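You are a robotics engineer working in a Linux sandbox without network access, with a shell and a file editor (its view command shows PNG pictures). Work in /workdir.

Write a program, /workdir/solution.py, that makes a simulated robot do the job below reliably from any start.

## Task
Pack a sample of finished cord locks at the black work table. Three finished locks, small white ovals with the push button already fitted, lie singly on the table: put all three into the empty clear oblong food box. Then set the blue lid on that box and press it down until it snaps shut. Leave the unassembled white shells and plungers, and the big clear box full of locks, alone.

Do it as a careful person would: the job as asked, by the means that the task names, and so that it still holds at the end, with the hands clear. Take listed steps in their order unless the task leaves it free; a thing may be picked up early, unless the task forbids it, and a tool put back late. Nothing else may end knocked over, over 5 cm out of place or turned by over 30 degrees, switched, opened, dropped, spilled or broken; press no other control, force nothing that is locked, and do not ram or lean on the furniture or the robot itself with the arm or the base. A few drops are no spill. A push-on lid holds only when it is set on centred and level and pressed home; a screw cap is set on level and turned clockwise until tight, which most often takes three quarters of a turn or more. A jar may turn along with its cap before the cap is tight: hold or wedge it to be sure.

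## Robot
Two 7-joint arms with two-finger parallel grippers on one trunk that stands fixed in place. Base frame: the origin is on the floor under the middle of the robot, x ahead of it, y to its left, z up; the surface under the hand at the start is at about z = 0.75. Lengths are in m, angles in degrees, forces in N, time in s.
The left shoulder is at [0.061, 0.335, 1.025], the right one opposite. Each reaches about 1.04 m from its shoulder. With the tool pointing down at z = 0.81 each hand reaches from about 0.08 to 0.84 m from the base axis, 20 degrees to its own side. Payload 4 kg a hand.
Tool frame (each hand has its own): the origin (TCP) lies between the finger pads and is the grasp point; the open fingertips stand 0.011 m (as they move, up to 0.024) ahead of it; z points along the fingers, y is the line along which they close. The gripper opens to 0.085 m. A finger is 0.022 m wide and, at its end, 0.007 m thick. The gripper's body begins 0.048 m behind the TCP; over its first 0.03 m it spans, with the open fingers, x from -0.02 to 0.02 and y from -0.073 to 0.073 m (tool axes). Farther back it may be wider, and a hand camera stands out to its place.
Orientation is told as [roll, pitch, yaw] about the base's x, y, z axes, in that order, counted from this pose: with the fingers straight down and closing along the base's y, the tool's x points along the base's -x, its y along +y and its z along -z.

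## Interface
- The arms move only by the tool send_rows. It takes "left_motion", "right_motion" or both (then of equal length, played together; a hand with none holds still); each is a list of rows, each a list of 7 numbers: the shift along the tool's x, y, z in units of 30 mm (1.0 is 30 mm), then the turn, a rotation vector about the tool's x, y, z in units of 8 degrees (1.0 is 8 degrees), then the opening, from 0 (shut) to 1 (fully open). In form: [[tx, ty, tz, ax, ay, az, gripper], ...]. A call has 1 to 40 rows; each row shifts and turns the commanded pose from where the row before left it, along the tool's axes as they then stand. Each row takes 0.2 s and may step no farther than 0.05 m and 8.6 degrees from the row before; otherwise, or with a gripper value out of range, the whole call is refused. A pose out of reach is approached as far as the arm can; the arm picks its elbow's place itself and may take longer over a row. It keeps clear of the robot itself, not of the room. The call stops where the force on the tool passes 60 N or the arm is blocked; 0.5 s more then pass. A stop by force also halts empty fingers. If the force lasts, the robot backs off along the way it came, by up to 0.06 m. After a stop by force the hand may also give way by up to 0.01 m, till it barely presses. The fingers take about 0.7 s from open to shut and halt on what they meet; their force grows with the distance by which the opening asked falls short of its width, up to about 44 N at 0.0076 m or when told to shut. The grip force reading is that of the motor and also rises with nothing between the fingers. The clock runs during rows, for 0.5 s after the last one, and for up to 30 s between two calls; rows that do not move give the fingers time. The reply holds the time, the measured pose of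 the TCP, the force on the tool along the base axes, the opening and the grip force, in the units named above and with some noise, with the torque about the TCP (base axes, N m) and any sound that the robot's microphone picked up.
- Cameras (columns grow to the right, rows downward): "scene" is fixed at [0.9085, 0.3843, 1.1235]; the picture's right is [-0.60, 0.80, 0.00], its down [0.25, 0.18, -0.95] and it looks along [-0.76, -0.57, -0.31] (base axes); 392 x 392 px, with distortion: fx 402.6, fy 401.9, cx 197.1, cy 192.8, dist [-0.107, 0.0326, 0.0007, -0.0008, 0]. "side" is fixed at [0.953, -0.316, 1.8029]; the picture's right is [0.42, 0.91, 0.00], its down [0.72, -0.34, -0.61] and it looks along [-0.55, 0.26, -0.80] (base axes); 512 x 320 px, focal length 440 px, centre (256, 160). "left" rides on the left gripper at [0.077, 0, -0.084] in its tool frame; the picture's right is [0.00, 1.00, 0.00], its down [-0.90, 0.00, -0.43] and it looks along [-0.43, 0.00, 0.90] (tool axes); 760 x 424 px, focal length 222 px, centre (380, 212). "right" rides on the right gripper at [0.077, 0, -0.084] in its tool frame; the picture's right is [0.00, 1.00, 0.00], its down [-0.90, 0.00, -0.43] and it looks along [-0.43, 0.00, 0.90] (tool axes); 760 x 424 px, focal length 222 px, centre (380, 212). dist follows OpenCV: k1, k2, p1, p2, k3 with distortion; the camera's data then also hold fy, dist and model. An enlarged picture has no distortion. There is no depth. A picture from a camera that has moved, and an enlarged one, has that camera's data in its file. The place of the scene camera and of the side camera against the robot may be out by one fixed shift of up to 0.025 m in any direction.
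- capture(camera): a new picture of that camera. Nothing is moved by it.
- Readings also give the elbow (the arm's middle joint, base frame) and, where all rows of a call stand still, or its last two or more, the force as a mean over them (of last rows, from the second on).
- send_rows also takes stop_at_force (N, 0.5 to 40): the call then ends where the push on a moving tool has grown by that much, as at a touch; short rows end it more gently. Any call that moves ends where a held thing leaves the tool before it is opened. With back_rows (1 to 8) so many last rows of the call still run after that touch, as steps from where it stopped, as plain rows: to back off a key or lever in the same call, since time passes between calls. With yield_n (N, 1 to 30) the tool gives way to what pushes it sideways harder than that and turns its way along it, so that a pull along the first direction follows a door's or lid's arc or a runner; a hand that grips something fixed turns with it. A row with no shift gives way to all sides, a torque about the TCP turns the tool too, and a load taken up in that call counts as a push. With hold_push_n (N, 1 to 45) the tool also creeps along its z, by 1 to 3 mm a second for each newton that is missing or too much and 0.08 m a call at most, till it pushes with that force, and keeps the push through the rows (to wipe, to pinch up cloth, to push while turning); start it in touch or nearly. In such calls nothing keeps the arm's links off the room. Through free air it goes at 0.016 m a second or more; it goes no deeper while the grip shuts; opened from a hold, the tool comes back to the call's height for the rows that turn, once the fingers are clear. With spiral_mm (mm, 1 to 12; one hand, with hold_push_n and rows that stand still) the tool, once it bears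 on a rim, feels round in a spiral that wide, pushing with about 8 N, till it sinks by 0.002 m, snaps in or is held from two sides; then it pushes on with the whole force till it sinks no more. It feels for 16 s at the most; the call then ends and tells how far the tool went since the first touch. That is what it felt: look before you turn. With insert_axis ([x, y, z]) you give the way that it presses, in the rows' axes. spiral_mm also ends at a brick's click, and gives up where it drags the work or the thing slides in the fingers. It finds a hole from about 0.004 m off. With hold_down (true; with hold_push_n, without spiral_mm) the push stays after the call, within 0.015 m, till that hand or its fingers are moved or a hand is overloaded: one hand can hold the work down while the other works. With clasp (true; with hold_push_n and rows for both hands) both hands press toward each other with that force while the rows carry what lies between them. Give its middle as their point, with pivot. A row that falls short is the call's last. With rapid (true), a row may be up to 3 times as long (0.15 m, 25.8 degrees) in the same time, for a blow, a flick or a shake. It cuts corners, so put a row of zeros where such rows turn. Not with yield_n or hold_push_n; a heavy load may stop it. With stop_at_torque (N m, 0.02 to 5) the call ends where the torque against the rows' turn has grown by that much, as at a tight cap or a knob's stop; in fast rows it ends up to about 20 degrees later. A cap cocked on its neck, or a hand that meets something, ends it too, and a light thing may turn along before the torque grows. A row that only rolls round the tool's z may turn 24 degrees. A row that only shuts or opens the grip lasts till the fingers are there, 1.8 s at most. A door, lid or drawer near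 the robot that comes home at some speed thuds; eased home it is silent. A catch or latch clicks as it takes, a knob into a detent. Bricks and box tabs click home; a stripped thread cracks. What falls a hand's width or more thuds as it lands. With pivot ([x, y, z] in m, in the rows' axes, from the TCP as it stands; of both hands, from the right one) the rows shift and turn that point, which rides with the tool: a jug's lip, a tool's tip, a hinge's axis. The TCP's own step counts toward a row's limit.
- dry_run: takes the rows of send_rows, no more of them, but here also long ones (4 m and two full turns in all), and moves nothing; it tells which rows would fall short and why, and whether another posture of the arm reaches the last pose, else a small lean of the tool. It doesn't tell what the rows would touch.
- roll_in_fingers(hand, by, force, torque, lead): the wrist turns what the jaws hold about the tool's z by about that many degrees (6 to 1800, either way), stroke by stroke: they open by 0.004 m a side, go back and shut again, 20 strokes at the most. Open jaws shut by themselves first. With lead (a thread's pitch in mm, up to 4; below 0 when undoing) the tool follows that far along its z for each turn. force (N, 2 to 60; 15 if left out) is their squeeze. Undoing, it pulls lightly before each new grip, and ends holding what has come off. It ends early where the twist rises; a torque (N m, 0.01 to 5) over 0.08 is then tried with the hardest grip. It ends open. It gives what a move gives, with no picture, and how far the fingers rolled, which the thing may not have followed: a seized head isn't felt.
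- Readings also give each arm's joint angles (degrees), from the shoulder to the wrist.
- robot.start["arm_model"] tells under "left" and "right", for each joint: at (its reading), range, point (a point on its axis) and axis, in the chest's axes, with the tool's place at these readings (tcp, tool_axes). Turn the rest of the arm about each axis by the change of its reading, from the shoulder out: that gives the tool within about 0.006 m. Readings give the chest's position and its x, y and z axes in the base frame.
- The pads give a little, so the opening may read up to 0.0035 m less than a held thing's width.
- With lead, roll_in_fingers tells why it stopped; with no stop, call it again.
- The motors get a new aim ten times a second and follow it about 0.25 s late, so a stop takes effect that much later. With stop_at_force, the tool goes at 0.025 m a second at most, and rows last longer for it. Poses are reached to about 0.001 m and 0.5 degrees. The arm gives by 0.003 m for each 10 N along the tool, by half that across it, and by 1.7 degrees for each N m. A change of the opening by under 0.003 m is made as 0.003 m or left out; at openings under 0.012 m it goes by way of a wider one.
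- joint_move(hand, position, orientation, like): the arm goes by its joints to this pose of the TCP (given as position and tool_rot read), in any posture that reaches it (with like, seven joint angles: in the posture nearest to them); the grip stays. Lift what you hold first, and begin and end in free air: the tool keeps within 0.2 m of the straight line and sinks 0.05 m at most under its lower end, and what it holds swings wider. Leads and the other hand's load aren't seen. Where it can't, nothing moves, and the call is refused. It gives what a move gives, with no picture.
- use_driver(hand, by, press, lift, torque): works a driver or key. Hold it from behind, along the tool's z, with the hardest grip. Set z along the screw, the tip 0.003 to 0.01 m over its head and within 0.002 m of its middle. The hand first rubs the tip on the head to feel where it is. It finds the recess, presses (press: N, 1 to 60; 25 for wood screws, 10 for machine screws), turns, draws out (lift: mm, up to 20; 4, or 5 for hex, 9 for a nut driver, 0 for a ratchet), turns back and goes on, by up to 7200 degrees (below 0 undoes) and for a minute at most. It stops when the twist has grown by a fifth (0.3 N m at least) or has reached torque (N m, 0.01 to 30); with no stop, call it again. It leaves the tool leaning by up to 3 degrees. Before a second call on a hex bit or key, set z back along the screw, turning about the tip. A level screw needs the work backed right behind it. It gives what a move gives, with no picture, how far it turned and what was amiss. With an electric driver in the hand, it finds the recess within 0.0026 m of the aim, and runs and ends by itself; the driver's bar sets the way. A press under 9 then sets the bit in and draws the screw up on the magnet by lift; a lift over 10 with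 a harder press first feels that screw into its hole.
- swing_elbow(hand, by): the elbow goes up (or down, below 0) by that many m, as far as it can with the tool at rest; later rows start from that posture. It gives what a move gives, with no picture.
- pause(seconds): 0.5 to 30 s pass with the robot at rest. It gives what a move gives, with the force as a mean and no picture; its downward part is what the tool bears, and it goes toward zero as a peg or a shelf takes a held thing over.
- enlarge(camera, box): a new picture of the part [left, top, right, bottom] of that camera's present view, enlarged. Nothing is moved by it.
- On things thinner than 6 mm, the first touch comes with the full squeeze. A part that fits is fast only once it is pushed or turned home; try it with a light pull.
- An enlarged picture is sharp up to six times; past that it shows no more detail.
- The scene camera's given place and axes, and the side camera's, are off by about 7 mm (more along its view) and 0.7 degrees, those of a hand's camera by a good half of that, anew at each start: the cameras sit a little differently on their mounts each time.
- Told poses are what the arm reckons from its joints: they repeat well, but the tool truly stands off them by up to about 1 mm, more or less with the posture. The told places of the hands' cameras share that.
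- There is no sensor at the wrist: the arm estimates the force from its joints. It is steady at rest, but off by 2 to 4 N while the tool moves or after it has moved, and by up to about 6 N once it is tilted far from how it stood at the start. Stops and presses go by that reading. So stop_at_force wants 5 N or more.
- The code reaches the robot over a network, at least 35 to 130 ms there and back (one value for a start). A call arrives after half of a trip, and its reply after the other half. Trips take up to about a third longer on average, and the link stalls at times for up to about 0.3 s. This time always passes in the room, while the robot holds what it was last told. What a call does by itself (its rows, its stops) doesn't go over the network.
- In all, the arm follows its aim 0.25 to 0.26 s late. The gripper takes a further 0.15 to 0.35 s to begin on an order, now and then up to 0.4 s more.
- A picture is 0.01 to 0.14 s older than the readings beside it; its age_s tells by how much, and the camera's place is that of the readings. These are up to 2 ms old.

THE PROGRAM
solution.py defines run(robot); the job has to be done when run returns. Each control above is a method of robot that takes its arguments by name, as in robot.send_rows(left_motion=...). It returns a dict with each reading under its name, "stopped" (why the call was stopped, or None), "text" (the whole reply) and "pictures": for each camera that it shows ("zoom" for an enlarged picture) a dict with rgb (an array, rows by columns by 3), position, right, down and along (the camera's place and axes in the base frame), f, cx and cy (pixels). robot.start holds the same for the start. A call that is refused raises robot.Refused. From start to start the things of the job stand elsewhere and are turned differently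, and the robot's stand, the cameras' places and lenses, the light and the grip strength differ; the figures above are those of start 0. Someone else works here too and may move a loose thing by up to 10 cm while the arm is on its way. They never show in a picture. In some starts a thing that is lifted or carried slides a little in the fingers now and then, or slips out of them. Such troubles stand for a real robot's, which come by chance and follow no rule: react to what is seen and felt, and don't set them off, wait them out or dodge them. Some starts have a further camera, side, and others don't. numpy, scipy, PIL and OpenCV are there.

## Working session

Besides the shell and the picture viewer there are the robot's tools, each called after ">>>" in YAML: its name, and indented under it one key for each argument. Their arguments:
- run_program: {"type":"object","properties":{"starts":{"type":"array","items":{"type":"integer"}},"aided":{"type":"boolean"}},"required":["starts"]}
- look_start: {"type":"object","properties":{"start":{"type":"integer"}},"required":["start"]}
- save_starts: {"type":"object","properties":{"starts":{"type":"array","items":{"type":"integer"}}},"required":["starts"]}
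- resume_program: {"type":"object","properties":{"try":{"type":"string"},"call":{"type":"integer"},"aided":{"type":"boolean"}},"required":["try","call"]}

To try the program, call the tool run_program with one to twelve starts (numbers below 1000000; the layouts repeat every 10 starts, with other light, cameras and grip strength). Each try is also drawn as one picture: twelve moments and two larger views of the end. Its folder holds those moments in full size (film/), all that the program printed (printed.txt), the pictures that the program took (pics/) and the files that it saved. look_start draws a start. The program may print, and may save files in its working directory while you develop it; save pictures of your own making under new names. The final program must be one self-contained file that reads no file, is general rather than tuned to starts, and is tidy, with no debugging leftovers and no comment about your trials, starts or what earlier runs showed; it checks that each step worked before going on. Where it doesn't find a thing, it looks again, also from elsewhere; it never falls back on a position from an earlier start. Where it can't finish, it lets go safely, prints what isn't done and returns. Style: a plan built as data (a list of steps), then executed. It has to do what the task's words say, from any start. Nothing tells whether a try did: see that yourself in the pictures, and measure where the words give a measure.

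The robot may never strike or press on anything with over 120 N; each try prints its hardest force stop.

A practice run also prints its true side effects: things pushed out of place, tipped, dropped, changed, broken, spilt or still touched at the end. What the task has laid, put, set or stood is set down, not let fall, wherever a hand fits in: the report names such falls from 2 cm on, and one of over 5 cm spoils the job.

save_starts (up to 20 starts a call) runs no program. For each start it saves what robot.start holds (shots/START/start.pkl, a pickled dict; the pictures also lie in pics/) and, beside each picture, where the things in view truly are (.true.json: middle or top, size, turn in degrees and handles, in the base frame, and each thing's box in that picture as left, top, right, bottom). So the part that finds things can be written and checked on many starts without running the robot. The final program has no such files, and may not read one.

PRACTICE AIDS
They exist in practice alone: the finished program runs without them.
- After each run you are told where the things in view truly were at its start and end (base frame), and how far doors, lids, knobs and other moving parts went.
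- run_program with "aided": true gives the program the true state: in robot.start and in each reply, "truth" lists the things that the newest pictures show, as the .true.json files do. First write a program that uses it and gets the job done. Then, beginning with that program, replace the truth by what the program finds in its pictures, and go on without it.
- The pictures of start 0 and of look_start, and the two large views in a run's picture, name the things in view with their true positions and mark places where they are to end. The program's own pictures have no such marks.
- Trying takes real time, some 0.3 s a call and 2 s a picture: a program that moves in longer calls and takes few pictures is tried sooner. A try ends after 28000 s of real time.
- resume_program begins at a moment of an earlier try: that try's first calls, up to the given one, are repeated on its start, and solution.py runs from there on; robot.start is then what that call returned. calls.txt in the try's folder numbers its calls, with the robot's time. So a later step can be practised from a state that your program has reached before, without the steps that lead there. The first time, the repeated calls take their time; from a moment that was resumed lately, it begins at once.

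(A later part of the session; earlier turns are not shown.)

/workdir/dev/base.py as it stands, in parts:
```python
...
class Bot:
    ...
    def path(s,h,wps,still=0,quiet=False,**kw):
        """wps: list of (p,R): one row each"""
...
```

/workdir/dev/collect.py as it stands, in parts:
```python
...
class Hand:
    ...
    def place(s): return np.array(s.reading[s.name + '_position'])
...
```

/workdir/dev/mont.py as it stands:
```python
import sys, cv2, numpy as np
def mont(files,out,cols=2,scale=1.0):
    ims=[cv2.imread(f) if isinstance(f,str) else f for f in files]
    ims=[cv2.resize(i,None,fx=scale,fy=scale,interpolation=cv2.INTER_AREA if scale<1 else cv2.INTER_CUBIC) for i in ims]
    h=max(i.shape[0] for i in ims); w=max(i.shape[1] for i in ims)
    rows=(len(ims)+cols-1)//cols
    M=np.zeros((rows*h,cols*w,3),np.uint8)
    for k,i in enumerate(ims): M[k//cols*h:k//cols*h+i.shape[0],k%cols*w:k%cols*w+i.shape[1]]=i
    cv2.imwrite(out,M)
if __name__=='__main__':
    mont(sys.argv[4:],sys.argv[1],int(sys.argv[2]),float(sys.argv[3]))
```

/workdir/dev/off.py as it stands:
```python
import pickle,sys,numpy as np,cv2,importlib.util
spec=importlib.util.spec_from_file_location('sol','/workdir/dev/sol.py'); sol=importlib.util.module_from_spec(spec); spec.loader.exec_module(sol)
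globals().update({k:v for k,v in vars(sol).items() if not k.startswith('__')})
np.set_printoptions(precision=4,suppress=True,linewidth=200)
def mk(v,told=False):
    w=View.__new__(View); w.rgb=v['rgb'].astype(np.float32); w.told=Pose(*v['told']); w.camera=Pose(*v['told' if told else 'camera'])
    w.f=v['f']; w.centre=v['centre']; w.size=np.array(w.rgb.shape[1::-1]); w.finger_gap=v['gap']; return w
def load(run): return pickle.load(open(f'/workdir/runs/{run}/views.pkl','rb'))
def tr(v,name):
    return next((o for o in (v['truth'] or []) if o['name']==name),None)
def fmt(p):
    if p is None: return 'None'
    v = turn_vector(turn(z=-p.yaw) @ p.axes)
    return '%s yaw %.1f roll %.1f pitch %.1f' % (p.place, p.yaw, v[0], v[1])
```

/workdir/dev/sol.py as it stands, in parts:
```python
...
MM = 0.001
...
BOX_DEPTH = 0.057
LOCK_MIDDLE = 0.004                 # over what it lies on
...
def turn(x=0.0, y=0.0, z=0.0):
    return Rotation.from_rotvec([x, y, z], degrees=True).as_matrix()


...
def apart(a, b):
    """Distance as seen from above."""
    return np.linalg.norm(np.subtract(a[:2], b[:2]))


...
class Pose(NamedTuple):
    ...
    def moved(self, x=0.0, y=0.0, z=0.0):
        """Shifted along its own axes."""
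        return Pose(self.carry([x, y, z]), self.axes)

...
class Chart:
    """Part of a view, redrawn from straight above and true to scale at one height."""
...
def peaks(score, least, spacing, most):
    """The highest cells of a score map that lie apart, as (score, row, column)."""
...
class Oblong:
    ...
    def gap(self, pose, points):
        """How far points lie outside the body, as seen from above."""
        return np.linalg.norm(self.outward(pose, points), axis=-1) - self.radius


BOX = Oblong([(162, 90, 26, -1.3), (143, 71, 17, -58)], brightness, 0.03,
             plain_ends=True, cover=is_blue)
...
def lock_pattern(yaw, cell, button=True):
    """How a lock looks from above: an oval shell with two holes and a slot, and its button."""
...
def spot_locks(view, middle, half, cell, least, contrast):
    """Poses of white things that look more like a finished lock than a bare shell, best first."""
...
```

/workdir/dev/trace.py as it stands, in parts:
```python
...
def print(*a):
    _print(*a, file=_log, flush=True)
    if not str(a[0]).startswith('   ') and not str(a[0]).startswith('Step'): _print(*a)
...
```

>>> run_program:
  starts: [40,41,42,43,44,45,46,47,48,49]
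  aided: true

```text
start 40: the program ran to its end; ended at 207 s after 100 calls; force stops 0; side effects: none; picture: runs/028_start40/film.png
truly, at the start (base frame, m): finished cord lock middle [0.58, 0.03, 0.754], turned 90.0 degrees; lidded box middle [0.381, -0.09, 0.78], turned -170.0 degrees; finished cord lock middle [0.44, -0.23, 0.754], turned 90.0 degrees; finished cord lock middle [0.36, -0.21, 0.754], turned 90.0 degrees; cord lock button middle [0.447, -0.23, 0.754], slid to -0.0 (shut 0.0, open 0.004); bench scale tare button middle [0.584, -0.185, 0.769], slid to -0.0 (shut 0.0, open 0.002); cord lock button middle [0.367, -0.21, 0.754], slid to -0.0 (shut 0.0, open 0.004); lid middle [0.46, 0.121, 0.763], turned 90.0 degrees; parts scoop middle [0.648, -0.262, 0.771], turned -180.0 degrees; cord lock button middle [0.587, 0.03, 0.754], slid to -0.0 (shut 0.0, open 0.004); bench scale middle [0.67, -0.13, 0.759], turned -90.0 degrees; spring stock bag middle [0.622, -0.445, 0.761]; shell stock bag middle [0.619, -0.551, 0.766]; clear cup middle [0.755, -0.465, 0.785], turned 90.0 degrees; purple cord bag middle [0.826, -0.317, 0.785]; long lilac cord middle [0.826, -0.314, 0.782]
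truly, at the end (base frame, m): finished cord lock middle [0.409, -0.097, 0.758], turned -170.0 degrees; lidded box middle [0.387, -0.084, 0.78], turned -170.0 degrees; finished cord lock middle [0.403, -0.066, 0.758], turned 14.0 degrees; finished cord lock middle [0.368, -0.103, 0.758], turned 5.0 degrees; spring stock bag middle [0.622, -0.445, 0.761]; lid middle [0.387, -0.084, 0.809], turned 10.0 degrees; shell stock bag middle [0.619, -0.551, 0.766]; cord lock button middle [0.369, -0.11, 0.758], slid to -0.0 (shut 0.0, open 0.004); bench scale tare button middle [0.584, -0.185, 0.769], slid to -0.0 (shut 0.0, open 0.002)
truly, parts that move: cord lock button slides from 0 (shut) to 4 (open) mm: -0 at the start, -0 to -0 on the way, -0 at the end; bench scale tare button slides from 0 (shut) to 2 (open) mm: -0 at the start, -0 to -0 on the way, -0 at the end; work lamp switch slides from 0 (shut) to 2 (open) mm: -0 at the start, -0 to -0 on the way, -0 at the end
Done: the locks are in the box and its lid has snapped shut.

start 41: the program ran to its end; ended at 208 s after 100 calls; force stops 0; side effects: none; picture: runs/028_start41/film.png
truly, at the start (base frame, m): finished cord lock middle [0.58, 0.08, 0.754], turned 90.0 degrees; lidded box middle [0.461, -0.016, 0.78], turned -81.0 degrees; finished cord lock middle [0.44, -0.18, 0.754], turned 90.0 degrees; finished cord lock middle [0.36, -0.16, 0.754], turned 90.0 degrees; cord lock button middle [0.447, -0.18, 0.754], slid to -0.0 (shut 0.0, open 0.004); lid middle [0.46, 0.171, 0.763], turned 90.0 degrees; bench scale tare button middle [0.584, -0.135, 0.769], slid to -0.0 (shut 0.0, open 0.002); cord lock button middle [0.367, -0.16, 0.754], slid to -0.0 (shut 0.0, open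 0.004); parts scoop middle [0.648, -0.212, 0.771], turned -180.0 degrees; cord lock button middle [0.587, 0.08, 0.754], slid to -0.0 (shut 0.0, open 0.004); spring stock bag middle [0.622, -0.395, 0.761]; bench scale middle [0.67, -0.08, 0.759], turned -90.0 degrees; shell stock bag middle [0.619, -0.501, 0.766]; clear cup middle [0.755, -0.415, 0.785], turned 90.0 degrees; purple cord bag middle [0.826, -0.267, 0.785]; long lilac cord middle [0.826, -0.264, 0.782]
truly, at the end (base frame, m): finished cord lock middle [0.442, -0.03, 0.758], turned 98.0 degrees; lidded box middle [0.455, -0.011, 0.78], turned -81.0 degrees; finished cord lock middle [0.475, -0.027, 0.758], turned -81.0 degrees; finished cord lock middle [0.436, 0.011, 0.758], turned -83.0 degrees; spring stock bag middle [0.622, -0.395, 0.761]; shell stock bag middle [0.619, -0.501, 0.766]
truly, parts that move: cord lock button slides from 0 (shut) to 4 (open) mm: -0 at the start, -0 to -0 on the way, -0 at the end; bench scale tare button slides from 0 (shut) to 2 (open) mm: -0 at the start, -0 to -0 on the way, -0 at the end; work lamp switch slides from 0 (shut) to 2 (open) mm: -0 at the start, -0 to -0 on the way, -0 at the end
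Done: the locks are in the box and its lid has snapped shut.

start 42: the program ran to its end; ended at 224 s after 102 calls; force stops 0; side effects: none; picture: runs/028_start42/film.png
truly, at the start (base frame, m): finished cord lock middle [0.63, 0.13, 0.754], turned 90.0 degrees; lidded box middle [0.498, -0.001, 0.78], turned -92.0 degrees; finished cord lock middle [0.49, -0.13, 0.754], turned 90.0 degrees; finished cord lock middle [0.41, -0.11, 0.754], turned 90.0 degrees; lid middle [0.51, 0.221, 0.763], turned 90.0 degrees; cord lock button middle [0.417, -0.11, 0.754], slid to -0.0 (shut 0.0, open 0.004); cord lock button middle [0.497, -0.13, 0.754], slid to -0.0 (shut 0.0, open 0.004); bench scale tare button middle [0.634, -0.085, 0.769], slid to -0.0 (shut 0.0, open 0.002); parts scoop middle [0.698, -0.162, 0.771], turned -180.0 degrees
truly, at the end (base frame, m): finished cord lock middle [0.478, -0.016, 0.758], turned -92.0 degrees; lidded box middle [0.493, 0.002, 0.78], turned -93.0 degrees; finished cord lock middle [0.506, -0.021, 0.758], turned 177.0 degrees; finished cord lock middle [0.479, 0.026, 0.758], turned 88.0 degrees; shell stock bag middle [0.669, -0.451, 0.766]
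truly, parts that move: cord lock button slides from 0 (shut) to 4 (open) mm: -0 at the start, -0 to 3.5 on the way, -0 at the end; bench scale tare button slides from 0 (shut) to 2 (open) mm: -0 at the start, -0 to -0 on the way, -0 at the end; work lamp switch slides from 0 (shut) to 2 (open) mm: -0 at the start, -0 to -0 on the way, -0 at the end
Done: the locks are in the box and its lid has snapped shut.

start 43: the program ran to its end; ended at 218 s after 100 calls; force stops 0; side effects: none; picture: runs/028_start43/film.png
truly, at the start (base frame, m): finished cord lock middle [0.63, 0.08, 0.754], turned 90.0 degrees; lidded box middle [0.541, -0.047, 0.78], turned -95.0 degrees; finished cord lock middle [0.49, -0.18, 0.754], turned 90.0 degrees; finished cord lock middle [0.41, -0.16, 0.754], turned 90.0 degrees; lid middle [0.51, 0.17, 0.763], turned 90.0 degrees; cord lock button middle [0.417, -0.16, 0.754], slid to -0.0 (shut 0.0, open 0.004); cord lock button middle [0.497, -0.18, 0.754], slid to -0.0 (shut 0.0, open 0.004); cord lock button middle [0.637, 0.08, 0.754], slid to -0.0 (shut 0.0, open 0.004); bench scale tare button middle [0.634, -0.135, 0.769], slid to -0.0 (shut 0.0, open 0.002)
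truly, at the end (base frame, m): finished cord lock middle [0.556, -0.03, 0.758], turned -97.0 degrees; lidded box middle [0.537, -0.047, 0.78], turned -96.0 degrees; finished cord lock middle [0.523, -0.025, 0.758], turned -114.0 degrees; finished cord lock middle [0.549, -0.067, 0.758], turned 78.0 degrees; spring stock bag middle [0.672, -0.395, 0.761]
truly, parts that move: cord lock button slides from 0 (shut) to 4 (open) mm: -0 at the start, -0 to -0 on the way, -0 at the end; bench scale tare button slides from 0 (shut) to 2 (open) mm: -0 at the start, -0 to -0 on the way, -0 at the end; work lamp switch slides from 0 (shut) to 2 (open) mm: -0 at the start, -0 to -0 on the way, -0 at the end
Done: the locks are in the box and its lid has snapped shut.

start 44: the program ran to its end; ended at 213 s after 115 calls; force stops 0; side effects: none; picture: runs/028_start44/film.png
truly, at the start (base frame, m): finished cord lock middle [0.58, 0.08, 0.754], turned 90.0 degrees; lidded box middle [0.423, -0.042, 0.78], turned 165.0 degrees; finished cord lock middle [0.44, -0.18, 0.754], turned 90.0 degrees; finished cord lock middle [0.36, -0.16, 0.754], turned 90.0 degrees; cord lock button middle [0.447, -0.18, 0.754], slid to -0.0 (shut 0.0, open 0.004); lid middle [0.46, 0.171, 0.763], turned 90.0 degrees; cord lock button middle [0.367, -0.16, 0.754], slid to -0.0 (shut 0.0, open 0.004); bench scale tare button middle [0.584, -0.135, 0.769], slid to -0.0 (shut 0.0, open 0.002); cord lock button middle [0.587, 0.08, 0.754], slid to -0.0 (shut 0.0, open 0.004); parts scoop middle [0.648, -0.212, 0.771], turned -180.0 degrees; spring stock bag middle [0.622, -0.395, 0.761]
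truly, at the end (base frame, m): finished cord lock middle [0.427, -0.067, 0.758], turned 165.0 degrees; lidded box middle [0.412, -0.046, 0.78], turned 165.0 degrees; finished cord lock middle [0.391, -0.056, 0.758], turned -16.0 degrees; finished cord lock middle [0.434, -0.035, 0.758], turned -15.0 degrees; spring stock bag middle [0.622, -0.395, 0.761]; shell stock bag middle [0.619, -0.501, 0.766]; lid middle [0.412, -0.046, 0.809], turned 165.0 degrees
truly, parts that move: cord lock button slides from 0 (shut) to 4 (open) mm: -0 at the start, -0 to -0 on the way, -0 at the end; bench scale tare button slides from 0 (shut) to 2 (open) mm: -0 at the start, -0 to -0 on the way, -0 at the end; work lamp switch slides from 0 (shut) to 2 (open) mm: -0 at the start, -0 to -0 on the way, -0 at the end
  Setback: it slipped out of the fingers.
Done: the locks are in the box and its lid has snapped shut.

start 45: the program ran to its end; ended at 231 s after 118 calls; force stops 0; side effects: none; picture: runs/028_start45/film.png
truly, at the start (base frame, m): finished cord lock middle [0.63, 0.08, 0.754], turned 90.0 degrees; lidded box middle [0.485, -0.029, 0.78], turned 170.0 degrees; finished cord lock middle [0.49, -0.18, 0.754], turned 90.0 degrees; finished cord lock middle [0.41, -0.16, 0.754], turned 90.0 degrees; lid middle [0.51, 0.171, 0.763], turned 90.0 degrees; cord lock button middle [0.497, -0.18, 0.754], slid to -0.0 (shut 0.0, open 0.004); cord lock button middle [0.417, -0.16, 0.754], slid to -0.0 (shut 0.0, open 0.004); bench scale tare button middle [0.634, -0.135, 0.769], slid to -0.0 (shut 0.0, open 0.002); spring stock bag middle [0.672, -0.395, 0.761]; parts scoop middle [0.698, -0.212, 0.771], turned -180.0 degrees; cord lock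 button middle [0.637, 0.08, 0.754], slid to -0.0 (shut 0.0, open 0.004); shell stock bag middle [0.669, -0.501, 0.766]; bench scale middle [0.72, -0.08, 0.759], turned -90.0 degrees; clear cup middle [0.805, -0.415, 0.785], turned 90.0 degrees
truly, at the end (base frame, m): finished cord lock middle [0.492, -0.053, 0.758], turned 169.0 degrees; lidded box middle [0.477, -0.034, 0.78], turned 170.0 degrees; finished cord lock middle [0.452, -0.044, 0.758], turned -11.0 degrees; finished cord lock middle [0.496, -0.021, 0.758], turned -9.0 degrees; spring stock bag middle [0.672, -0.395, 0.761]
truly, parts that move: cord lock button slides from 0 (shut) to 4 (open) mm: -0 at the start, -0 to -0 on the way, -0 at the end; bench scale tare button slides from 0 (shut) to 2 (open) mm: -0 at the start, -0 to -0 on the way, -0 at the end; work lamp switch slides from 0 (shut) to 2 (open) mm: -0 at the start, -0 to -0 on the way, -0 at the end
Done: the locks are in the box and its lid has snapped shut.

start 46: the program ran to its end; ended at 191 s after 100 calls; force stops 0; side effects: none; picture: runs/028_start46/film.png
truly, at the start (base frame, m): finished cord lock middle [0.63, 0.08, 0.754], turned 90.0 degrees; lidded box middle [0.446, -0.041, 0.78], turned -46.0 degrees; finished cord lock middle [0.49, -0.18, 0.754], turned 90.0 degrees; finished cord lock middle [0.41, -0.16, 0.754], turned 90.0 degrees; cord lock button middle [0.497, -0.18, 0.754], slid to -0.0 (shut 0.0, open 0.004); cord lock button middle [0.417, -0.16, 0.754], slid to -0.0 (shut 0.0, open 0.004); bench scale tare button middle [0.634, -0.135, 0.769], slid to -0.0 (shut 0.0, open 0.002); lid middle [0.51, 0.171, 0.763], turned 90.0 degrees; parts scoop middle [0.698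, -0.212, 0.771], turned -180.0 degrees; spring stock bag middle [0.672, -0.395, 0.761]; cord lock button middle [0.637, 0.08, 0.754], slid to -0.0 (shut 0.0, open 0.004); bench scale middle [0.72, -0.08, 0.759], turned -90.0 degrees; shell stock bag middle [0.669, -0.501, 0.766]
truly, at the end (base frame, m): finished cord lock middle [0.442, -0.067, 0.758], turned 133.0 degrees; lidded box middle [0.439, -0.043, 0.78], turned -46.0 degrees; finished cord lock middle [0.413, -0.037, 0.758], turned -47.0 degrees; finished cord lock middle [0.464, -0.045, 0.758], turned -44.0 degrees; spring stock bag middle [0.672, -0.395, 0.761]
truly, parts that move: cord lock button slides from 0 (shut) to 4 (open) mm: -0 at the start, -0 to -0 on the way, -0 at the end; bench scale tare button slides from 0 (shut) to 2 (open) mm: -0 at the start, -0 to -0 on the way, -0 at the end; work lamp switch slides from 0 (shut) to 2 (open) mm: -0 at the start, -0 to -0 on the way, -0 at the end
Done: the locks are in the box and its lid has snapped shut.

start 47: the program ran to its end; ended at 266 s after 132 calls; force stops 0; side effects: none; picture: runs/028_start47/film.png
truly, at the start (base frame, m): finished cord lock middle [0.58, 0.08, 0.754], turned 90.0 degrees; lidded box middle [0.395, -0.053, 0.78], turned -170.0 degrees; finished cord lock middle [0.44, -0.18, 0.754], turned 90.0 degrees; finished cord lock middle [0.36, -0.16, 0.754], turned 90.0 degrees; cord lock button middle [0.447, -0.18, 0.754], slid to -0.0 (shut 0.0, open 0.004); bench scale tare button middle [0.584, -0.135, 0.769], slid to -0.0 (shut 0.0, open 0.002); cord lock button middle [0.367, -0.16, 0.754], slid to -0.0 (shut 0.0, open 0.004); lid middle [0.46, 0.171, 0.763], turned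 90.0 degrees; parts scoop middle [0.648, -0.212, 0.771], turned -180.0 degrees; spring stock bag middle [0.622, -0.395, 0.761]; cord lock button middle [0.587, 0.08, 0.754], slid to -0.0 (shut 0.0, open 0.004); shell stock bag middle [0.619, -0.501, 0.766]; bench scale middle [0.67, -0.08, 0.759], turned -90.0 degrees; clear cup middle [0.755, -0.415, 0.785], turned 90.0 degrees
truly, at the end (base frame, m): finished cord lock middle [0.385, -0.034, 0.758], turned -173.0 degrees; lidded box middle [0.406, -0.046, 0.78], turned -170.0 degrees; finished cord lock middle [0.423, -0.027, 0.758], turned 6.0 degrees; finished cord lock middle [0.39, -0.06, 0.758], turned 29.0 degrees; spring stock bag middle [0.622, -0.395, 0.761]; shell stock bag middle [0.619, -0.501, 0.766]; lid middle [0.406, -0.046, 0.809], turned 10.0 degrees
truly, parts that move: cord lock button slides from 0 (shut) to 4 (open) mm: -0 at the start, -0 to -0 on the way, -0 at the end; bench scale tare button slides from 0 (shut) to 2 (open) mm: -0 at the start, -0 to -0 on the way, -0 at the end; work lamp switch slides from 0 (shut) to 2 (open) mm: -0 at the start, -0 to -0 on the way, -0 at the end
  Setback: no further finished lock is to be seen.
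Done: the locks are in the box and its lid has snapped shut.

start 48: the program ran to its end; ended at 247 s after 132 calls; force stops 0; side effects: none; picture: runs/028_start48/film.png
truly, at the start (base frame, m): finished cord lock middle [0.63, 0.08, 0.754], turned 90.0 degrees; lidded box middle [0.508, -0.061, 0.78], turned 166.0 degrees; finished cord lock middle [0.49, -0.18, 0.754], turned 90.0 degrees; finished cord lock middle [0.41, -0.16, 0.754], turned 90.0 degrees; lid middle [0.51, 0.171, 0.763], turned 90.0 degrees; cord lock button middle [0.637, 0.08, 0.754], slid to -0.0 (shut 0.0, open 0.004); cord lock button middle [0.417, -0.16, 0.754], slid to -0.0 (shut 0.0, open 0.004); cord lock button middle [0.497, -0.18, 0.754], slid to -0.0 (shut 0.0, open 0.004); work lamp middle [0.88, 0.061, 0.978], turned 0.0 degrees; bench scale tare button middle [0.634, -0.135, 0.769], slid to -0.0 (shut 0.0, open 0.002); bench scale middle [0.72, -0.08, 0.759], turned -90.0 degrees
truly, at the end (base frame, m): finished cord lock middle [0.516, -0.086, 0.758], turned 165.0 degrees; lidded box middle [0.501, -0.065, 0.78], turned 167.0 degrees; finished cord lock middle [0.477, -0.075, 0.758], turned -12.0 degrees; finished cord lock middle [0.523, -0.053, 0.758], turned -16.0 degrees; spring stock bag middle [0.672, -0.395, 0.761]
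truly, parts that move: cord lock button slides from 0 (shut) to 4 (open) mm: -0 at the start, -0 to -0 on the way, -0 at the end; bench scale tare button slides from 0 (shut) to 2 (open) mm: -0 at the start, -0 to -0 on the way, -0 at the end; work lamp switch slides from 0 (shut) to 2 (open) mm: -0 at the start, -0 to -0 on the way, -0 at the end
  Setback: it slipped out of the fingers.
  Setback: it slipped out of the fingers.
Done: the locks are in the box and its lid has snapped shut.

start 49: the program ran to its end; ended at 197 s after 100 calls; force stops 0; side effects: none; picture: runs/028_start49/film.png
truly, at the start (base frame, m): finished cord lock middle [0.58, 0.13, 0.754], turned 90.0 degrees; lidded box middle [0.334, 0.009, 0.78], turned 25.0 degrees; finished cord lock middle [0.44, -0.13, 0.754], turned 90.0 degrees; finished cord lock middle [0.36, -0.11, 0.754], turned 90.0 degrees; lid middle [0.46, 0.221, 0.763], turned 90.0 degrees; cord lock button middle [0.447, -0.13, 0.754], slid to -0.0 (shut 0.0, open 0.004); bench scale tare button middle [0.584, -0.085, 0.769], slid to -0.0 (shut 0.0, open 0.002); cord lock button middle [0.587, 0.13, 0.754], slid to -0.0 (shut 0.0, open 0.004); parts scoop middle [0.648, -0.162, 0.771], turned -180.0 degrees; spring stock bag middle [0.622, -0.345, 0.761]; cord lock button middle [0.367, -0.11, 0.754], slid to -0.0 (shut 0.0, open 0.004); work lamp middle [0.83, 0.111, 0.978], turned 0.0 degrees; bench scale middle [0.67, -0.03, 0.759], turned -90.0 degrees; shell stock bag middle [0.619, -0.451, 0.766]; clear cup middle [0.755, -0.365, 0.785], turned 90.0 degrees; purple cord bag middle [0.826, -0.217, 0.785]
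truly, at the end (base frame, m): finished cord lock middle [0.361, 0.011, 0.758], turned -155.0 degrees; lidded box middle [0.338, 0.018, 0.78], turned 25.0 degrees; finished cord lock middle [0.349, 0.042, 0.758], turned 27.0 degrees; finished cord lock middle [0.328, -0.002, 0.758], turned 25.0 degrees; shell stock bag middle [0.619, -0.451, 0.766]; spring stock bag middle [0.622, -0.345, 0.761]; scorched reject shell middle [0.565, -0.62, 0.754], turned 125.0 degrees; plastic tub middle [0.655, -0.55, 0.793], turned 90.0 degrees
truly, parts that move: cord lock button slides from 0 (shut) to 4 (open) mm: -0 at the start, -0 to -0 on the way, -0 at the end; bench scale tare button slides from 0 (shut) to 2 (open) mm: -0 at the start, -0 to -0 on the way, -0 at the end; work lamp switch slides from 0 (shut) to 2 (open) mm: -0 at the start, -0 to -0 on the way, -0 at the end
Done: the locks are in the box and its lid has snapped shut.
```

```bash
cd /workdir; for s in 44 48; do echo == $s; grep -B3 -A3 "Setback" runs/028_start$s/trace.txt | cut -c1-170; done; echo == 47; grep -v "^     fit\|^    t" runs/028_start47/trace.txt | cut -c1-130 | head -40; echo == 45;  grep -v "^     fit\|^    t" runs/028_start45/trace.txt | cut -c1-130 | head -40
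```

```text
== 44
    t148.4 l n3 [0.4185, 0.1727, 0.7919] [-0.5, 3.5, 90.0] F [-2.7, -2.3, 3.0] w 0.0121   
   grip 0.000 -> 0.0121 21.5 [-2.7, -2.3, 3.0]
    t151.1 l n10 [0.4174, 0.1707, 0.8758] [0.2, 0.0, 90.1] F [-0.3, -0.4, -0.6] w 0.0  stopped in row 10 (left hand): the held thing left the tool; the comma 
  Setback: it slipped out of the fingers.
    t152.8 l n3 [0.4174, 0.1707, 0.8757] [0.2, 0.0, 90.1] F [-0.5, -0.4, -0.9] w 0.0121   
   grip 0.012 -> 0.0121 0.1 [-0.5, -0.4, -0.9]
    t154.4 l n5 [0.3999, 0.2216, 0.9834] [-0.1, -0.3, 90.0] F [-0.7, -1.2, -1.4] w 0.085   
== 48
    t160.2 l n3 [0.4695, 0.1724, 0.7922] [-0.2, 3.6, 90.2] F [0.7, 0.3, 6.0] w 0.012   
   grip 0.000 -> 0.012 31.0 [0.7, 0.3, 6.0]
    t161.6 l n10 [0.4672, 0.1726, 0.8334] [0.3, 1.9, 90.0] F [0.6, 0.6, -0.6] w 0.0  stopped in row 5 (left hand): the held thing left the tool; the comman 
  Setback: it slipped out of the fingers.
    t163.2 l n3 [0.4674, 0.1728, 0.8332] [0.3, 1.8, 90.0] F [1.0, 1.0, -0.6] w 0.012   
   grip 0.012 -> 0.012 0.1 [1.0, 1.0, -0.6]
    t164.6 l n4 [0.4673, 0.1725, 0.8719] [0.3, 1.9, 90.0] F [0.3, 1.6, -0.8] w 0.012   
--
   grip 0.000 -> 0.012 30.6 [0.9, 0.8, 4.9]
    t185.8 l n10 [0.4624, 0.172, 0.8754] [0.4, 0.1, 89.5] F [-0.2, 0.5, -1.2] w 0.012   
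    t188.6 l n13 [0.4661, -0.076, 0.8761] [-0.3, -0.2, 165.6] F [0.7, 0.6, -1.0] w 0.0  stopped in row 12 (left hand): the held thing left the tool; the comma 
  Setback: it slipped out of the fingers.
    t190.2 l n3 [0.4659, -0.0764, 0.8758] [-0.2, -0.1, 165.5] F [-0.1, 0.4, 0.2] w 0.012   
   grip 0.012 -> 0.012 0.1 [-0.1, 0.4, 0.2]
    t192.0 l n6 [0.4123, -0.0784, 0.9839] [-0.1, 0.2, 165.6] F [-0.7, 0.9, -0.4] w 0.0851   
== 47
Step: find the food box.
   calib right [-2.8863 -0.8124  3.1612] [0.1833 0.1794 0.2428] box [ 0.3964 -0.0538  0.8106] yaw 10.3 roll -0.0 pitch 0.0 [('lidd
   box [ 0.3963 -0.0539  0.8108] yaw 10.3 roll 0.0 pitch 0.0 [('lidded b', [0.395, -0.053, 0.78], -170.0, 0)]
   packed [] [('finished', [0.58, 0.08, 0.754], 90.0, 90), ('finished', [0.44, -0.18, 0.754], 90.0, 90), ('finished', [0.36, -0.16
Step: put lock 1 of 3 into the box.
   lock [ 0.361  -0.161   0.7538] yaw 0.0 roll 0.0 pitch 0.0 grasp yaw -20 entry [ 0.015  -0.0055  0.021 ] [('finished', [0.58, 0.
   felt 1.7 mm short t 43.2 [ 0.3776 -0.1661  0.7754] [-0.5, -1.4, -0.1]
   felt 1.1 mm short t 45.8 [ 0.3631 -0.1628  0.7752] [-0.5, -2.8, -1.4]
   grip 0.012 -> 0.0232 22.9 [-0.4, -2.7, -1.4]
   box [ 0.3961 -0.0532  0.8106] yaw 10.3 roll -0.0 pitch 0.0 [('lidded b', [0.395, -0.053, 0.78], -170.0, 0)]
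   felt 3.2 mm short t 57.8 [ 0.3824 -0.071   0.7802] [-0.7, -1.5, 1.9]
   grip 0.031 -> 0.0311 0.0 [-0.4, -1.3, 1.5]
   box [ 0.3964 -0.0539  0.8105] yaw 10.3 roll -0.0 pitch 0.0 [('lidded b', [0.395, -0.053, 0.78], -170.0, 0)]
   packed [[-0.019, -0.012, -0.053]] [('finished', [0.58, 0.08, 0.754], 90.0, 90), ('finished', [0.44, -0.18, 0.754], 90.0, 90), (
Step: put lock 2 of 3 into the box.
   lock [ 0.441  -0.1815  0.7538] yaw 4.0 roll 0.0 pitch 0.0 grasp yaw 4 entry [0.     0.     0.0207] [('finished', [0.58, 0.08, 0
   felt 0.3 mm short t 73.3 [ 0.4412 -0.1813  0.7747] [-1.1, -0.5, 0.0]
   grip 0.012 -> 0.0241 22.7 [0.8, -1.4, -0.5]
   box [ 0.3962 -0.0528  0.8103] yaw 10.4 roll -0.0 pitch 0.0 [('lidded b', [0.395, -0.053, 0.78], -170.0, 0)]
   felt 3.1 mm short t 86.4 [ 0.4098 -0.0356  0.7798] [-0.2, -2.4, 5.1]
   grip 0.032 -> 0.0328 0.0 [-0.2, -1.2, 0.3]
   box [ 0.3964 -0.0536  0.8104] yaw 10.3 roll -0.0 pitch 0.0 [('lidded b', [0.395, -0.052, 0.78], -170.0, 0)]
   packed [[-0.019, -0.012, -0.053]] [('finished', [0.58, 0.08, 0.754], 90.0, 90), ('finished', [0.411, -0.034, 0.758], 6.0, 90), 
   box [ 0.3962 -0.0534  0.8106] yaw 10.3 roll -0.0 pitch 0.0 [('lidded b', [0.395, -0.052, 0.78], -170.0, 0)]
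   packed [[0.02, 0.011, -0.053], [-0.016, -0.015, -0.053]] [('finished', [0.58, 0.08, 0.754], 90.0, 90), ('finished', [0.411, -0.
Step: put lock 3 of 3 into the box.
   calib left [-3.3132 -3.8191  7.2087] [ 0.4357 -0.0683 -0.3012] box [ 0.3967 -0.0526  0.8113] yaw 10.1 roll -0.0 pitch 0.0 [('li
   lock [0.582  0.081  0.7538] yaw 0.0 roll 0.0 pitch 0.0 grasp yaw 0 entry [0.     0.     0.0215] [('finished', [0.58, 0.08, 0.75
   felt 0.5 mm short t 125.9 [0.5817 0.081  0.7757] [-0.4, 1.2, -0.4]
   grip 0.012 -> 0.0241 22.2 [-0.2, 1.5, 0.6]
   box [ 0.3966 -0.0528  0.8111] yaw 10.0 roll -0.0 pitch 0.0 [('lidded b', [0.395, -0.052, 0.78], -170.0, 0)]
   felt 3.0 mm short t 139.2 [ 0.3776 -0.0412  0.7805] [-0.6, 0.7, 6.0]
   grip 0.032 -> 0.0328 0.0 [0.7, -0.3, -0.4]
   box [ 0.3997 -0.0522  0.8112] yaw 10.0 roll -0.0 pitch 0.0 [('lidded b', [0.399, -0.052, 0.78], -170.0, 0)]
   packed [[-0.019, -0.012, -0.053], [-0.019, 0.015, -0.053]] [('finished', [0.378, -0.04, 0.758], -173.0, 90), ('finished', [0.41
   box [ 0.4001 -0.0517  0.8109] yaw 10.0 roll -0.0 pitch 0.0 [('lidded b', [0.399, -0.052, 0.78], -170.0, 0)]
   packed [[-0.015, -0.015, -0.053]] [('finished', [0.378, -0.04, 0.758], -173.0, 90), ('finished', [0.415, -0.033, 0.758], 6.0, 9
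  Setback: no further finished lock is to be seen.
   grip 0.085 -> 0.0851 0.0 [0.0, -1.3, -1.4]
   box [ 0.3997 -0.053   0.8111] yaw 10.2 roll -0.0 pitch 0.0 [('lidded b', [0.399, -0.052, 0.78], -170.0, 0)]
== 45
Step: find the food box.
   calib right [-2.6444  2.1111  0.4577] [-0.6055 -0.059   0.3894] box [ 0.4851 -0.0289  0.8111] yaw 169.4 roll 0.0 pitch 0.0 [('l
   box [ 0.485  -0.0286  0.8111] yaw 169.4 roll 0.0 pitch 0.0 [('lidded b', [0.485, -0.029, 0.78], 170.0, 0)]
   packed [] [('finished', [0.63, 0.08, 0.754], 90.0, 90), ('finished', [0.49, -0.18, 0.754], 90.0, 90), ('finished', [0.41, -0.16
Step: put lock 1 of 3 into the box.
   lock [ 0.41   -0.16    0.7541] yaw 0.0 roll 0.0 pitch 0.0 grasp yaw 0 entry [0.    0.    0.021] [('finished', [0.63, 0.08, 0.75
   felt 0.6 mm short t 45.9 [ 0.41   -0.1597  0.7757] [1.0, -1.9, 0.1]
   grip 0.012 -> 0.024 43.3 [1.0, -1.9, 0.5]
   box [ 0.485  -0.0278  0.8109] yaw 169.5 roll -0.0 pitch 0.0 [('lidded b', [0.485, -0.029, 0.78], 170.0, 0)]
   felt 3.5 mm short t 59.2 [ 0.5033 -0.0159  0.7808] [1.1, -1.3, 1.1]
   grip 0.032 -> 0.0324 0.0 [1.0, -1.1, 0.5]
   box [ 0.4851 -0.0288  0.8109] yaw 169.4 roll -0.0 pitch 0.0 [('lidded b', [0.485, -0.029, 0.78], 170.0, 0)]
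   packed [[-0.017, -0.016, -0.053]] [('finished', [0.63, 0.08, 0.754], 90.0, 90), ('finished', [0.49, -0.18, 0.754], 90.0, 90), (
Step: put lock 2 of 3 into the box.
   lock [ 0.49   -0.18    0.7541] yaw 0.0 roll 0.0 pitch 0.0 grasp yaw 0 entry [0.     0.     0.0208] [('finished', [0.63, 0.08, 0
   felt 0.5 mm short t 75.6 [ 0.4898 -0.1804  0.775 ] [1.7, -0.2, 0.3]
   grip 0.012 -> 0.024 43.7 [1.7, -0.2, 0.7]
   box [ 0.485  -0.0285  0.811 ] yaw 169.4 roll 0.0 pitch 0.0 [('lidded b', [0.485, -0.029, 0.78], 170.0, 0)]
   felt 3.0 mm short t 89.1 [ 0.466  -0.0387  0.7803] [0.1, -0.8, 0.8]
   grip 0.032 -> 0.0324 0.0 [0.3, -0.4, 0.0]
   box [ 0.4853 -0.0287  0.8111] yaw 169.4 roll 0.0 pitch 0.0 [('lidded b', [0.485, -0.029, 0.78], 170.0, 0)]
   packed [[0.019, 0.014, -0.053], [-0.017, -0.016, -0.053]] [('finished', [0.63, 0.08, 0.754], 90.0, 90), ('finished', [0.464, -0
Step: put lock 3 of 3 into the box.
   calib left [-5.0247  2.3726 -0.0733] [-0.1824  0.0185 -0.1209] box [ 0.4841 -0.0291  0.8117] yaw 169.7 roll 0.0 pitch 0.0 [('li
   lock [0.629  0.08   0.7541] yaw 0.0 roll 0.0 pitch 0.0 grasp yaw 0 entry [0.     0.     0.0215] [('finished', [0.63, 0.08, 0.75
   felt 1.0 mm short t 123.1 [0.6291 0.0791 0.7753] [0.3, 1.6, 0.5]
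   grip 0.012 -> 0.024 44.1 [0.2, 1.6, 0.1]
   box [ 0.4837 -0.03    0.8118] yaw 169.7 roll 0.0 pitch 0.0 [('lidded b', [0.485, -0.029, 0.78], 170.0, 0)]
   felt 2.3 mm short t 135.9 [ 0.4975 -0.0472  0.7805] [-0.5, 1.6, 2.0]
   grip 0.032 -> 0.0324 0.0 [-0.6, 1.8, 1.4]
   box [ 0.484  -0.0293  0.8118] yaw 169.7 roll 0.0 pitch 0.0 [('lidded b', [0.485, -0.029, 0.78], 170.0, 0)]
   packed [[0.023, 0.013, -0.053], [-0.018, 0.016, -0.053], [-0.017, -0.017, -0.053]] [('finished', [0.5, -0.047, 0.758], 168.0, 9
Step: set the lid on the box.
   lid [0.5087 0.1699 0.7562] yaw -89.9 roll -0.5 pitch -3.2 [('lidded b', [0.485, -0.029, 0.78], 170.0, 0), ('lid', [0.51, 0.171,
   felt 1.1 mm short t 154.8 [0.4671 0.1727 0.8072] [-1.1, 0.0, 2.1]
   see_lid 1 rel [-0.0001 -0.0008 -0.0124] yaw 0.4 roll 0.2 pitch 0.4 world [0.5087 0.1696 0.7565] yaw -89.9 roll -0.3 pitch -3.0 
   felt 0.9 mm short t 157.4 [0.4662 0.1709 0.7916] [-0.7, -0.8, 3.3]
   grip 0.000 -> 0.012 44.0 [-1.7, -0.5, 4.5]
   box [ 0.4846 -0.029   0.8117] yaw 169.7 roll 0.0 pitch 0.0 [('lidded b', [0.485, -0.029, 0.78], 170.0, 0)]
   see_lid 1 rel [-0.0009  0.      0.0008] yaw -0.2 roll 1.0 pitch -0.7 world [ 0.4514 -0.0082  0.8398] yaw -10.5 roll 1.2 pitch -
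```

```bash
cd /workdir; grep -v "^     fit\|^    t" runs/028_start45/trace.txt | cut -c1-170 | sed -n 41,60p; cat > dev/a_inbox.py <<'EOF'
import sys,glob; sys.path.insert(0,'dev')
from off import *
from mont import mont
def box_views(pattern):
    for d in sorted(glob.glob(f'runs/{pattern}/views.pkl')):
        run=d.split('/')[1]
        try: vs=load(run)
        except Exception: continue
        for i,v in enumerate(vs):
            b=tr(v,'lidded box')
            if not b or v['gap']<0.02 or v['f']<250: continue
            cam=Pose(*v['camera']); tool=Pose(*v['tool'])
            if abs(cam.place[2]-0.811-0.2)>0.01 or apart(cam.place,b['centre'])>0.04 or tool.tilt>3: continue
            l=tr(v,'lid')
            if l and l['centre'][2]>0.79: continue
            box=Pose(np.array([*b['centre'][:2],0.811]),turn(z=b['yaw']))
            true=[o['centre'] for o in v['truth'] if o['name']=='finished cord lock' and BOX.gap(box,np.array(o['centre']))<-0.008]
            yield run,i,v,box,true
if __name__=='__main__':
    ims=[];n=0
    for run,i,v,box,true in box_views('02[3-9]*'):
        w=mk(v); floor=box.moved(z=LOCK_MIDDLE-BOX_DEPTH).place
        locks=[k for k in spot_locks(w,floor,0.07,0.6*MM,0.7,1.0) if BOX.gap(box,k.place)<-0.012]
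        miss=[t for t in true if not any(apart(k.place,t)<0.006 for k in locks)]; n+=1
        if miss or len(locks)!=len(true):
            print(run,i,len(locks),len(true)); ch=Chart(w,floor,0.07,0.5*MM); im=ch.rgb[...,::-1].astype(np.uint8).copy()
            for k in locks: cv2.circle(im,tuple(((k.place-floor)[:2]/0.0005+140).astype(int)),3,(0,0,255),-1)
            ims.append(im)
    print(n); mont(ims,'dbg/a.png',5)
EOF
python3 dev/a_inbox.py
```

```text
   grip 0.026 -> 0.0256 0.1 [-1.6, -1.2, -0.9]
   lid [ 0.4754 -0.0338  0.8032] yaw -10.3 roll 0.0 pitch 0.2 [('lidded b', [0.476, -0.034, 0.78], 170.0, 0), ('lid', [0.476, -0.034, 0.811], 170.0, 0)]
Step: see that the box is still in its place.
Step: press the lid shut.
   felt 5.8 mm short t 206.4 [ 0.476  -0.0339  0.839 ] [-1.7, 0.2, 2.3]
   lid [ 0.476  -0.0346  0.802 ] yaw -10.3 roll -0.1 pitch 0.2 [('lidded b', [0.477, -0.034, 0.78], 170.0, 0), ('lid', [0.477, -0.034, 0.809], 170.0, 0)]
Done: the locks are in the box and its lid has snapped shut.
027_start31 10 1 2
028_start47 12 1 2
028_start47 20 2 3
028_start47 21 1 3
028_start47 32 1 3
028_start47 33 3 3
167
```

View /workdir/dbg/a.png

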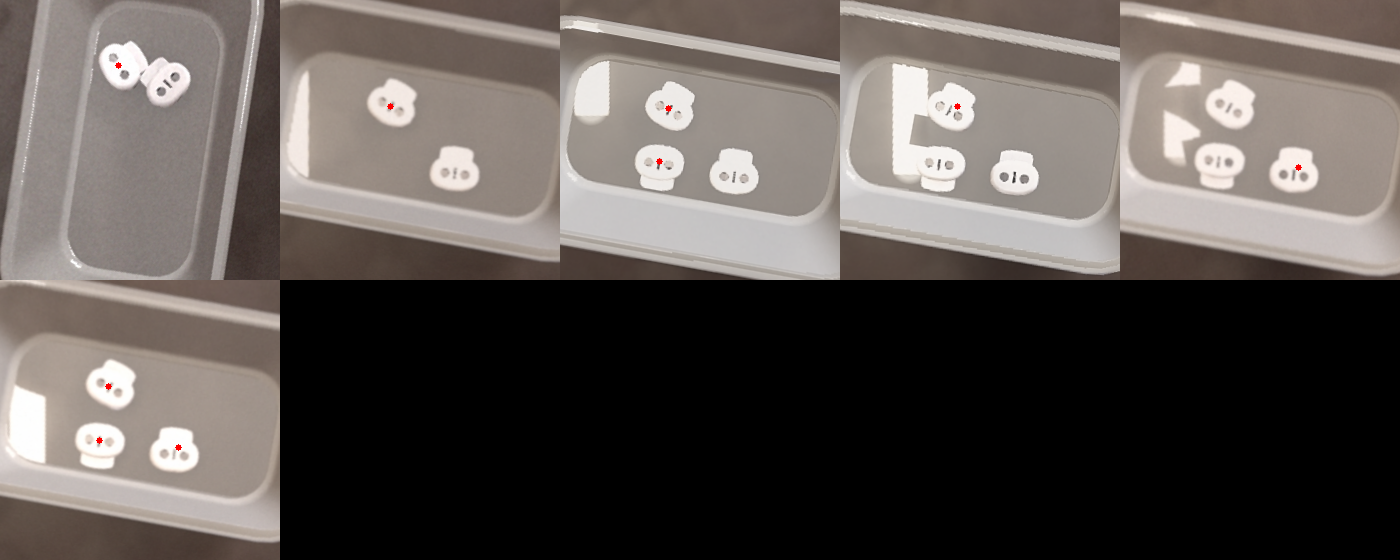

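```bash
cd /workdir; cat > dev/a_holes.py <<'EOF'
import sys,time; sys.path.insert(0,'dev')
from a_inbox import *
def dents(image):
    return cv2.morphologyEx(image, cv2.MORPH_BLACKHAT, cv2.getStructuringElement(cv2.MORPH_ELLIPSE, (11, 11)))
def spot_holes(view, middle, half, least=0.3, crop=int(sys.argv[1])):
    chart = Chart(view, middle, half, 0.6 * MM)
    dark = dents(chart.rgb.min(-1))
    pats = [dents(lock_pattern(yaw, chart.cell, False))[crop:-crop, crop:-crop] for yaw in range(0, 180, 10)]
    score = np.max([cv2.matchTemplate(dark, p, cv2.TM_CCOEFF_NORMED) for p in pats], axis=0)
    h=len(pats[0])//2
    return [(s, chart.points[r+h, c+h], dark[r:r+2*h,c:c+2*h].max(), chart.rgb[r:r+2*h,c:c+2*h]) for s, r, c in peaks(score, least, 0.012 / chart.cell, 8)]
T=[];F=[]
for run,i,v,box,true in box_views('0*'):
    w=mk(v); floor=box.moved(z=LOCK_MIDDLE-BOX_DEPTH).place
    fs=[f for f in spot_holes(w,floor,0.085) if BOX.gap(box,f[1])<-0.012]
    for t in true:
        m=[f for f in fs if apart(f[1],t)<0.005]
        T.append((m[0][0],m[0][2],run,i,m[0][3]) if m else (0,0,run,i,Chart(w,np.array(t),0.01,0.6*MM).rgb))
    F+=[(f[0],f[2],run,i,f[3]) for f in fs if not any(apart(f[1],t)<0.005 for t in true)]
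T.sort(key=lambda x:x[0]); F.sort(key=lambda x:-x[0])
print(len(T),np.round([t[0] for t in T[:20]],2),np.percentile([t[0] for t in T],[10,50]))
print(len(F),np.round([t[0] for t in F[:20]],2)); print(np.round([t[1] for t in T[:20]]),np.round([t[1] for t in F[:20]]))
print([t[2:4] for t in T[:5]],[t[2:4] for t in F[:5]])
mont([cv2.resize(t[4][...,::-1].astype(np.uint8),(100,100)) for t in T[:14]+F[:14]],'dbg/a.png',14)
EOF
python3 dev/a_holes.py 17;  python3 dev/a_holes.py 19
```

```text
248 [0.   0.   0.   0.   0.   0.   0.49 0.52 0.52 0.53 0.54 0.55 0.58 0.59 0.59 0.59 0.59 0.6  0.61 0.61] [0.6509 0.8402]
165 [0.68 0.67 0.67 0.67 0.67 0.66 0.66 0.65 0.65 0.65 0.64 0.64 0.63 0.62 0.62 0.62 0.61 0.61 0.61 0.61]
[  0.   0.   0.   0.   0.   0. 166. 134. 124.  88.  83.  83. 144. 115.  95. 148. 150. 118.  96. 171.] [84. 66. 67. 88. 94. 88. 92. 74. 15. 41. 92. 75. 58. 34. 85. 81. 14. 73.  8. 93.]
[('015_start9', 19), ('027_start31', 17), ('027_start34', 74), ('027_start34', 86), ('027_start34', 110)] [('027_start34', 86), ('027_start31', 17), ('027_start36', 36), ('027_start36', 39), ('014_start0', 19)]
248 [0.   0.   0.   0.49 0.53 0.57 0.58 0.58 0.59 0.6  0.6  0.62 0.63 0.63 0.65 0.65 0.66 0.66 0.66 0.66] [0.6776 0.8498]
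142 [0.69 0.69 0.68 0.68 0.66 0.66 0.66 0.66 0.66 0.66 0.65 0.65 0.65 0.64 0.64 0.63 0.63 0.63 0.63 0.63]
[  0.   0.   0. 166.  88. 124. 115. 134. 150. 144. 171. 156.  95. 202.  83. 140.  84. 148. 125.  89.] [42. 84. 66. 44. 74. 59. 84. 88. 41. 94. 15. 92. 74. 58. 14. 16. 34.  8. 76. 86.]
[('015_start9', 19), ('027_start34', 86), ('028_start49', 19), ('028_start40', 19), ('023_start9', 19)] [('027_start36', 39), ('027_start34', 86), ('027_start31', 17), ('027_start36', 36), ('015_start5', 9)]
```

View /workdir/dbg/a.png

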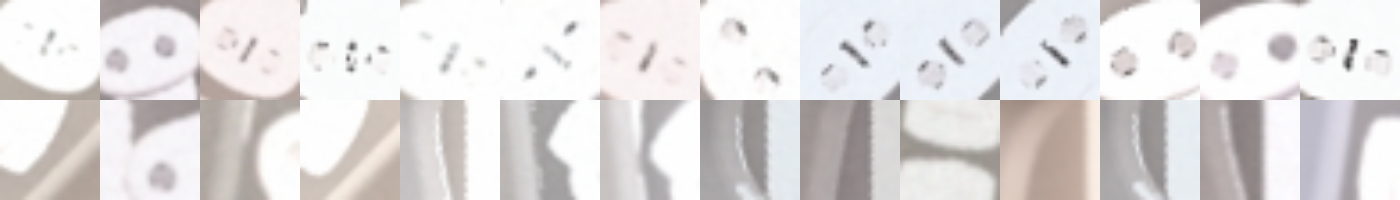

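```bash
cd /workdir; cat > dev/a_holes.py <<'EOF'
import sys,time; sys.path.insert(0,'dev')
from a_inbox import *
RING=int(sys.argv[1]); HOLE=float(sys.argv[2])
def lock_pattern(yaw, cell, button=True):
    size = 2 * int(0.02 / cell) + 1
    xs, ys = np.meshgrid(*2 * [(np.arange(4 * size) - (4 * size - 1) / 2) * cell / 4 / MM])
    x, y, _ = np.moveaxis(np.dstack([xs, ys, 0 * xs]) @ turn(z=yaw), -1, 0)
    body = np.abs(x / 8.8) ** 2.4 + np.abs(y / 12.3) ** 2.4 < 1
    body |= button & (x > 0) & (x < 13.6) & (np.abs(y) < 8.2)
    holes = (np.hypot(x - 0.5, np.abs(y) - 5) < 2.2) | ((np.abs(y) < 0.7) & (np.abs(x - 0.8) < 3))
    pattern = (body * (1 - HOLE * holes)).astype(np.float32)
    return cv2.resize(pattern, (size, size), interpolation=cv2.INTER_AREA)
pats=[lock_pattern(y,0.6*MM) for y in range(0,360,10)]
def ncc(img,p,grow):
    k=cv2.getStructuringElement(cv2.MORPH_ELLIPSE,(abs(grow),)*2)
    m=(cv2.dilate if grow>0 else cv2.erode)((p>0.25).astype(np.uint8),k)
    return np.nan_to_num(cv2.matchTemplate(img,p,cv2.TM_CCOEFF_NORMED,mask=m),posinf=0,neginf=0).clip(-1,1)
def spot(view, middle, half):
    chart = Chart(view, middle, half, 0.6 * MM); white=chart.rgb.min(-1)
    white=white+np.random.default_rng(0).normal(0,1,white.shape).astype(np.float32)
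    a=np.array([ncc(white,p,RING) for p in pats]); b=np.array([ncc(white,p,-7) for p in pats])
    sc=a+0.5*b; h=len(pats[0])//2; out=[]
    for s,r,c in peaks(sc.max(0),0.5,0.014/chart.cell,8):
        k=sc[:,r,c].argmax(); out.append((s,chart.points[r+h,c+h],a[k,r,c],chart.rgb[r:r+2*h,c:c+2*h],b[k,r,c]))
    return out
T=[];F=[];t0=time.time();n=0
for run,i,v,box,true in box_views('0*'):
    if run.startswith('027_start3') and i>45: continue
    w=mk(v); floor=box.moved(z=LOCK_MIDDLE-BOX_DEPTH).place; n+=1
    fs=[f for f in spot(w,floor,0.09) if BOX.gap(box,f[1])<-0.012]
    for t in true:
        m=[f for f in fs if apart(f[1],t)<0.006]
        T.append((m[0][0],m[0][2],run,i,m[0][3],m[0][4]) if m else (0,0,run,i,Chart(w,np.array(t),0.02,0.6*MM).rgb,0))
    F+=[(f[0],f[2],run,i,f[3],f[4]) for f in fs if not any(apart(f[1],t)<0.006 for t in true)]
T.sort(key=lambda x:x[0]); F.sort(key=lambda x:-x[0])
print((time.time()-t0)/n)
for nm,X in (('T',T),('F',F)):
    print(nm,len(X)); print(np.round([[t[k] for t in X[:14]] for k in (0,1,5)],2))
mont([cv2.resize(t[4][...,::-1].astype(np.uint8),(100,100)) for t in T[:14]+F[:14]],'dbg/a.png',14)
EOF
python3 dev/a_holes.py 7 0.4 > dbg/o1 & python3 dev/a_holes.py 9 0.4 > dbg/o2; wait; cat dbg/o1 dbg/o2
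```

```text
0.5939045554848128
T 210
[[1.1  1.11 1.11 1.14 1.15 1.16 1.16 1.17 1.17 1.18 1.18 1.18 1.18 1.19]
 [0.7  0.88 0.83 0.69 0.91 0.92 0.82 0.91 0.9  0.74 0.83 0.78 0.9  0.81]
 [0.79 0.47 0.57 0.88 0.47 0.49 0.68 0.52 0.55 0.87 0.7  0.81 0.58 0.75]]
F 136
[[ 0.65  0.63  0.61  0.6   0.6   0.59  0.59  0.59  0.58  0.58  0.58  0.57  0.57  0.57]
 [ 0.7   0.67  0.67  0.51  0.64  0.64  0.49  0.62  0.63  0.63  0.62  0.62  0.48  0.48]
 [-0.1  -0.08 -0.13  0.17 -0.08 -0.11  0.18 -0.06 -0.09 -0.09 -0.08 -0.1   0.17  0.18]]
0.5921339988708496
T 210
[[1.11 1.11 1.13 1.16 1.17 1.17 1.18 1.18 1.18 1.19 1.19 1.19 1.2  1.2 ]
 [0.72 0.83 0.9  0.72 0.83 0.93 0.74 0.93 0.93 0.84 0.81 0.9  0.79 0.91]
 [0.79 0.57 0.47 0.88 0.68 0.47 0.87 0.49 0.52 0.7  0.75 0.59 0.81 0.58]]
F 172
[[ 0.7   0.68  0.65  0.64  0.63  0.63  0.62  0.62  0.62  0.62  0.61  0.61  0.6   0.6 ]
 [ 0.75  0.72  0.71  0.68  0.66  0.67  0.67  0.68  0.68  0.66  0.52  0.52  0.67  0.67]
 [-0.1  -0.08 -0.13 -0.08 -0.06 -0.09 -0.08 -0.11 -0.11 -0.09  0.17  0.17 -0.13 -0.15]]
```

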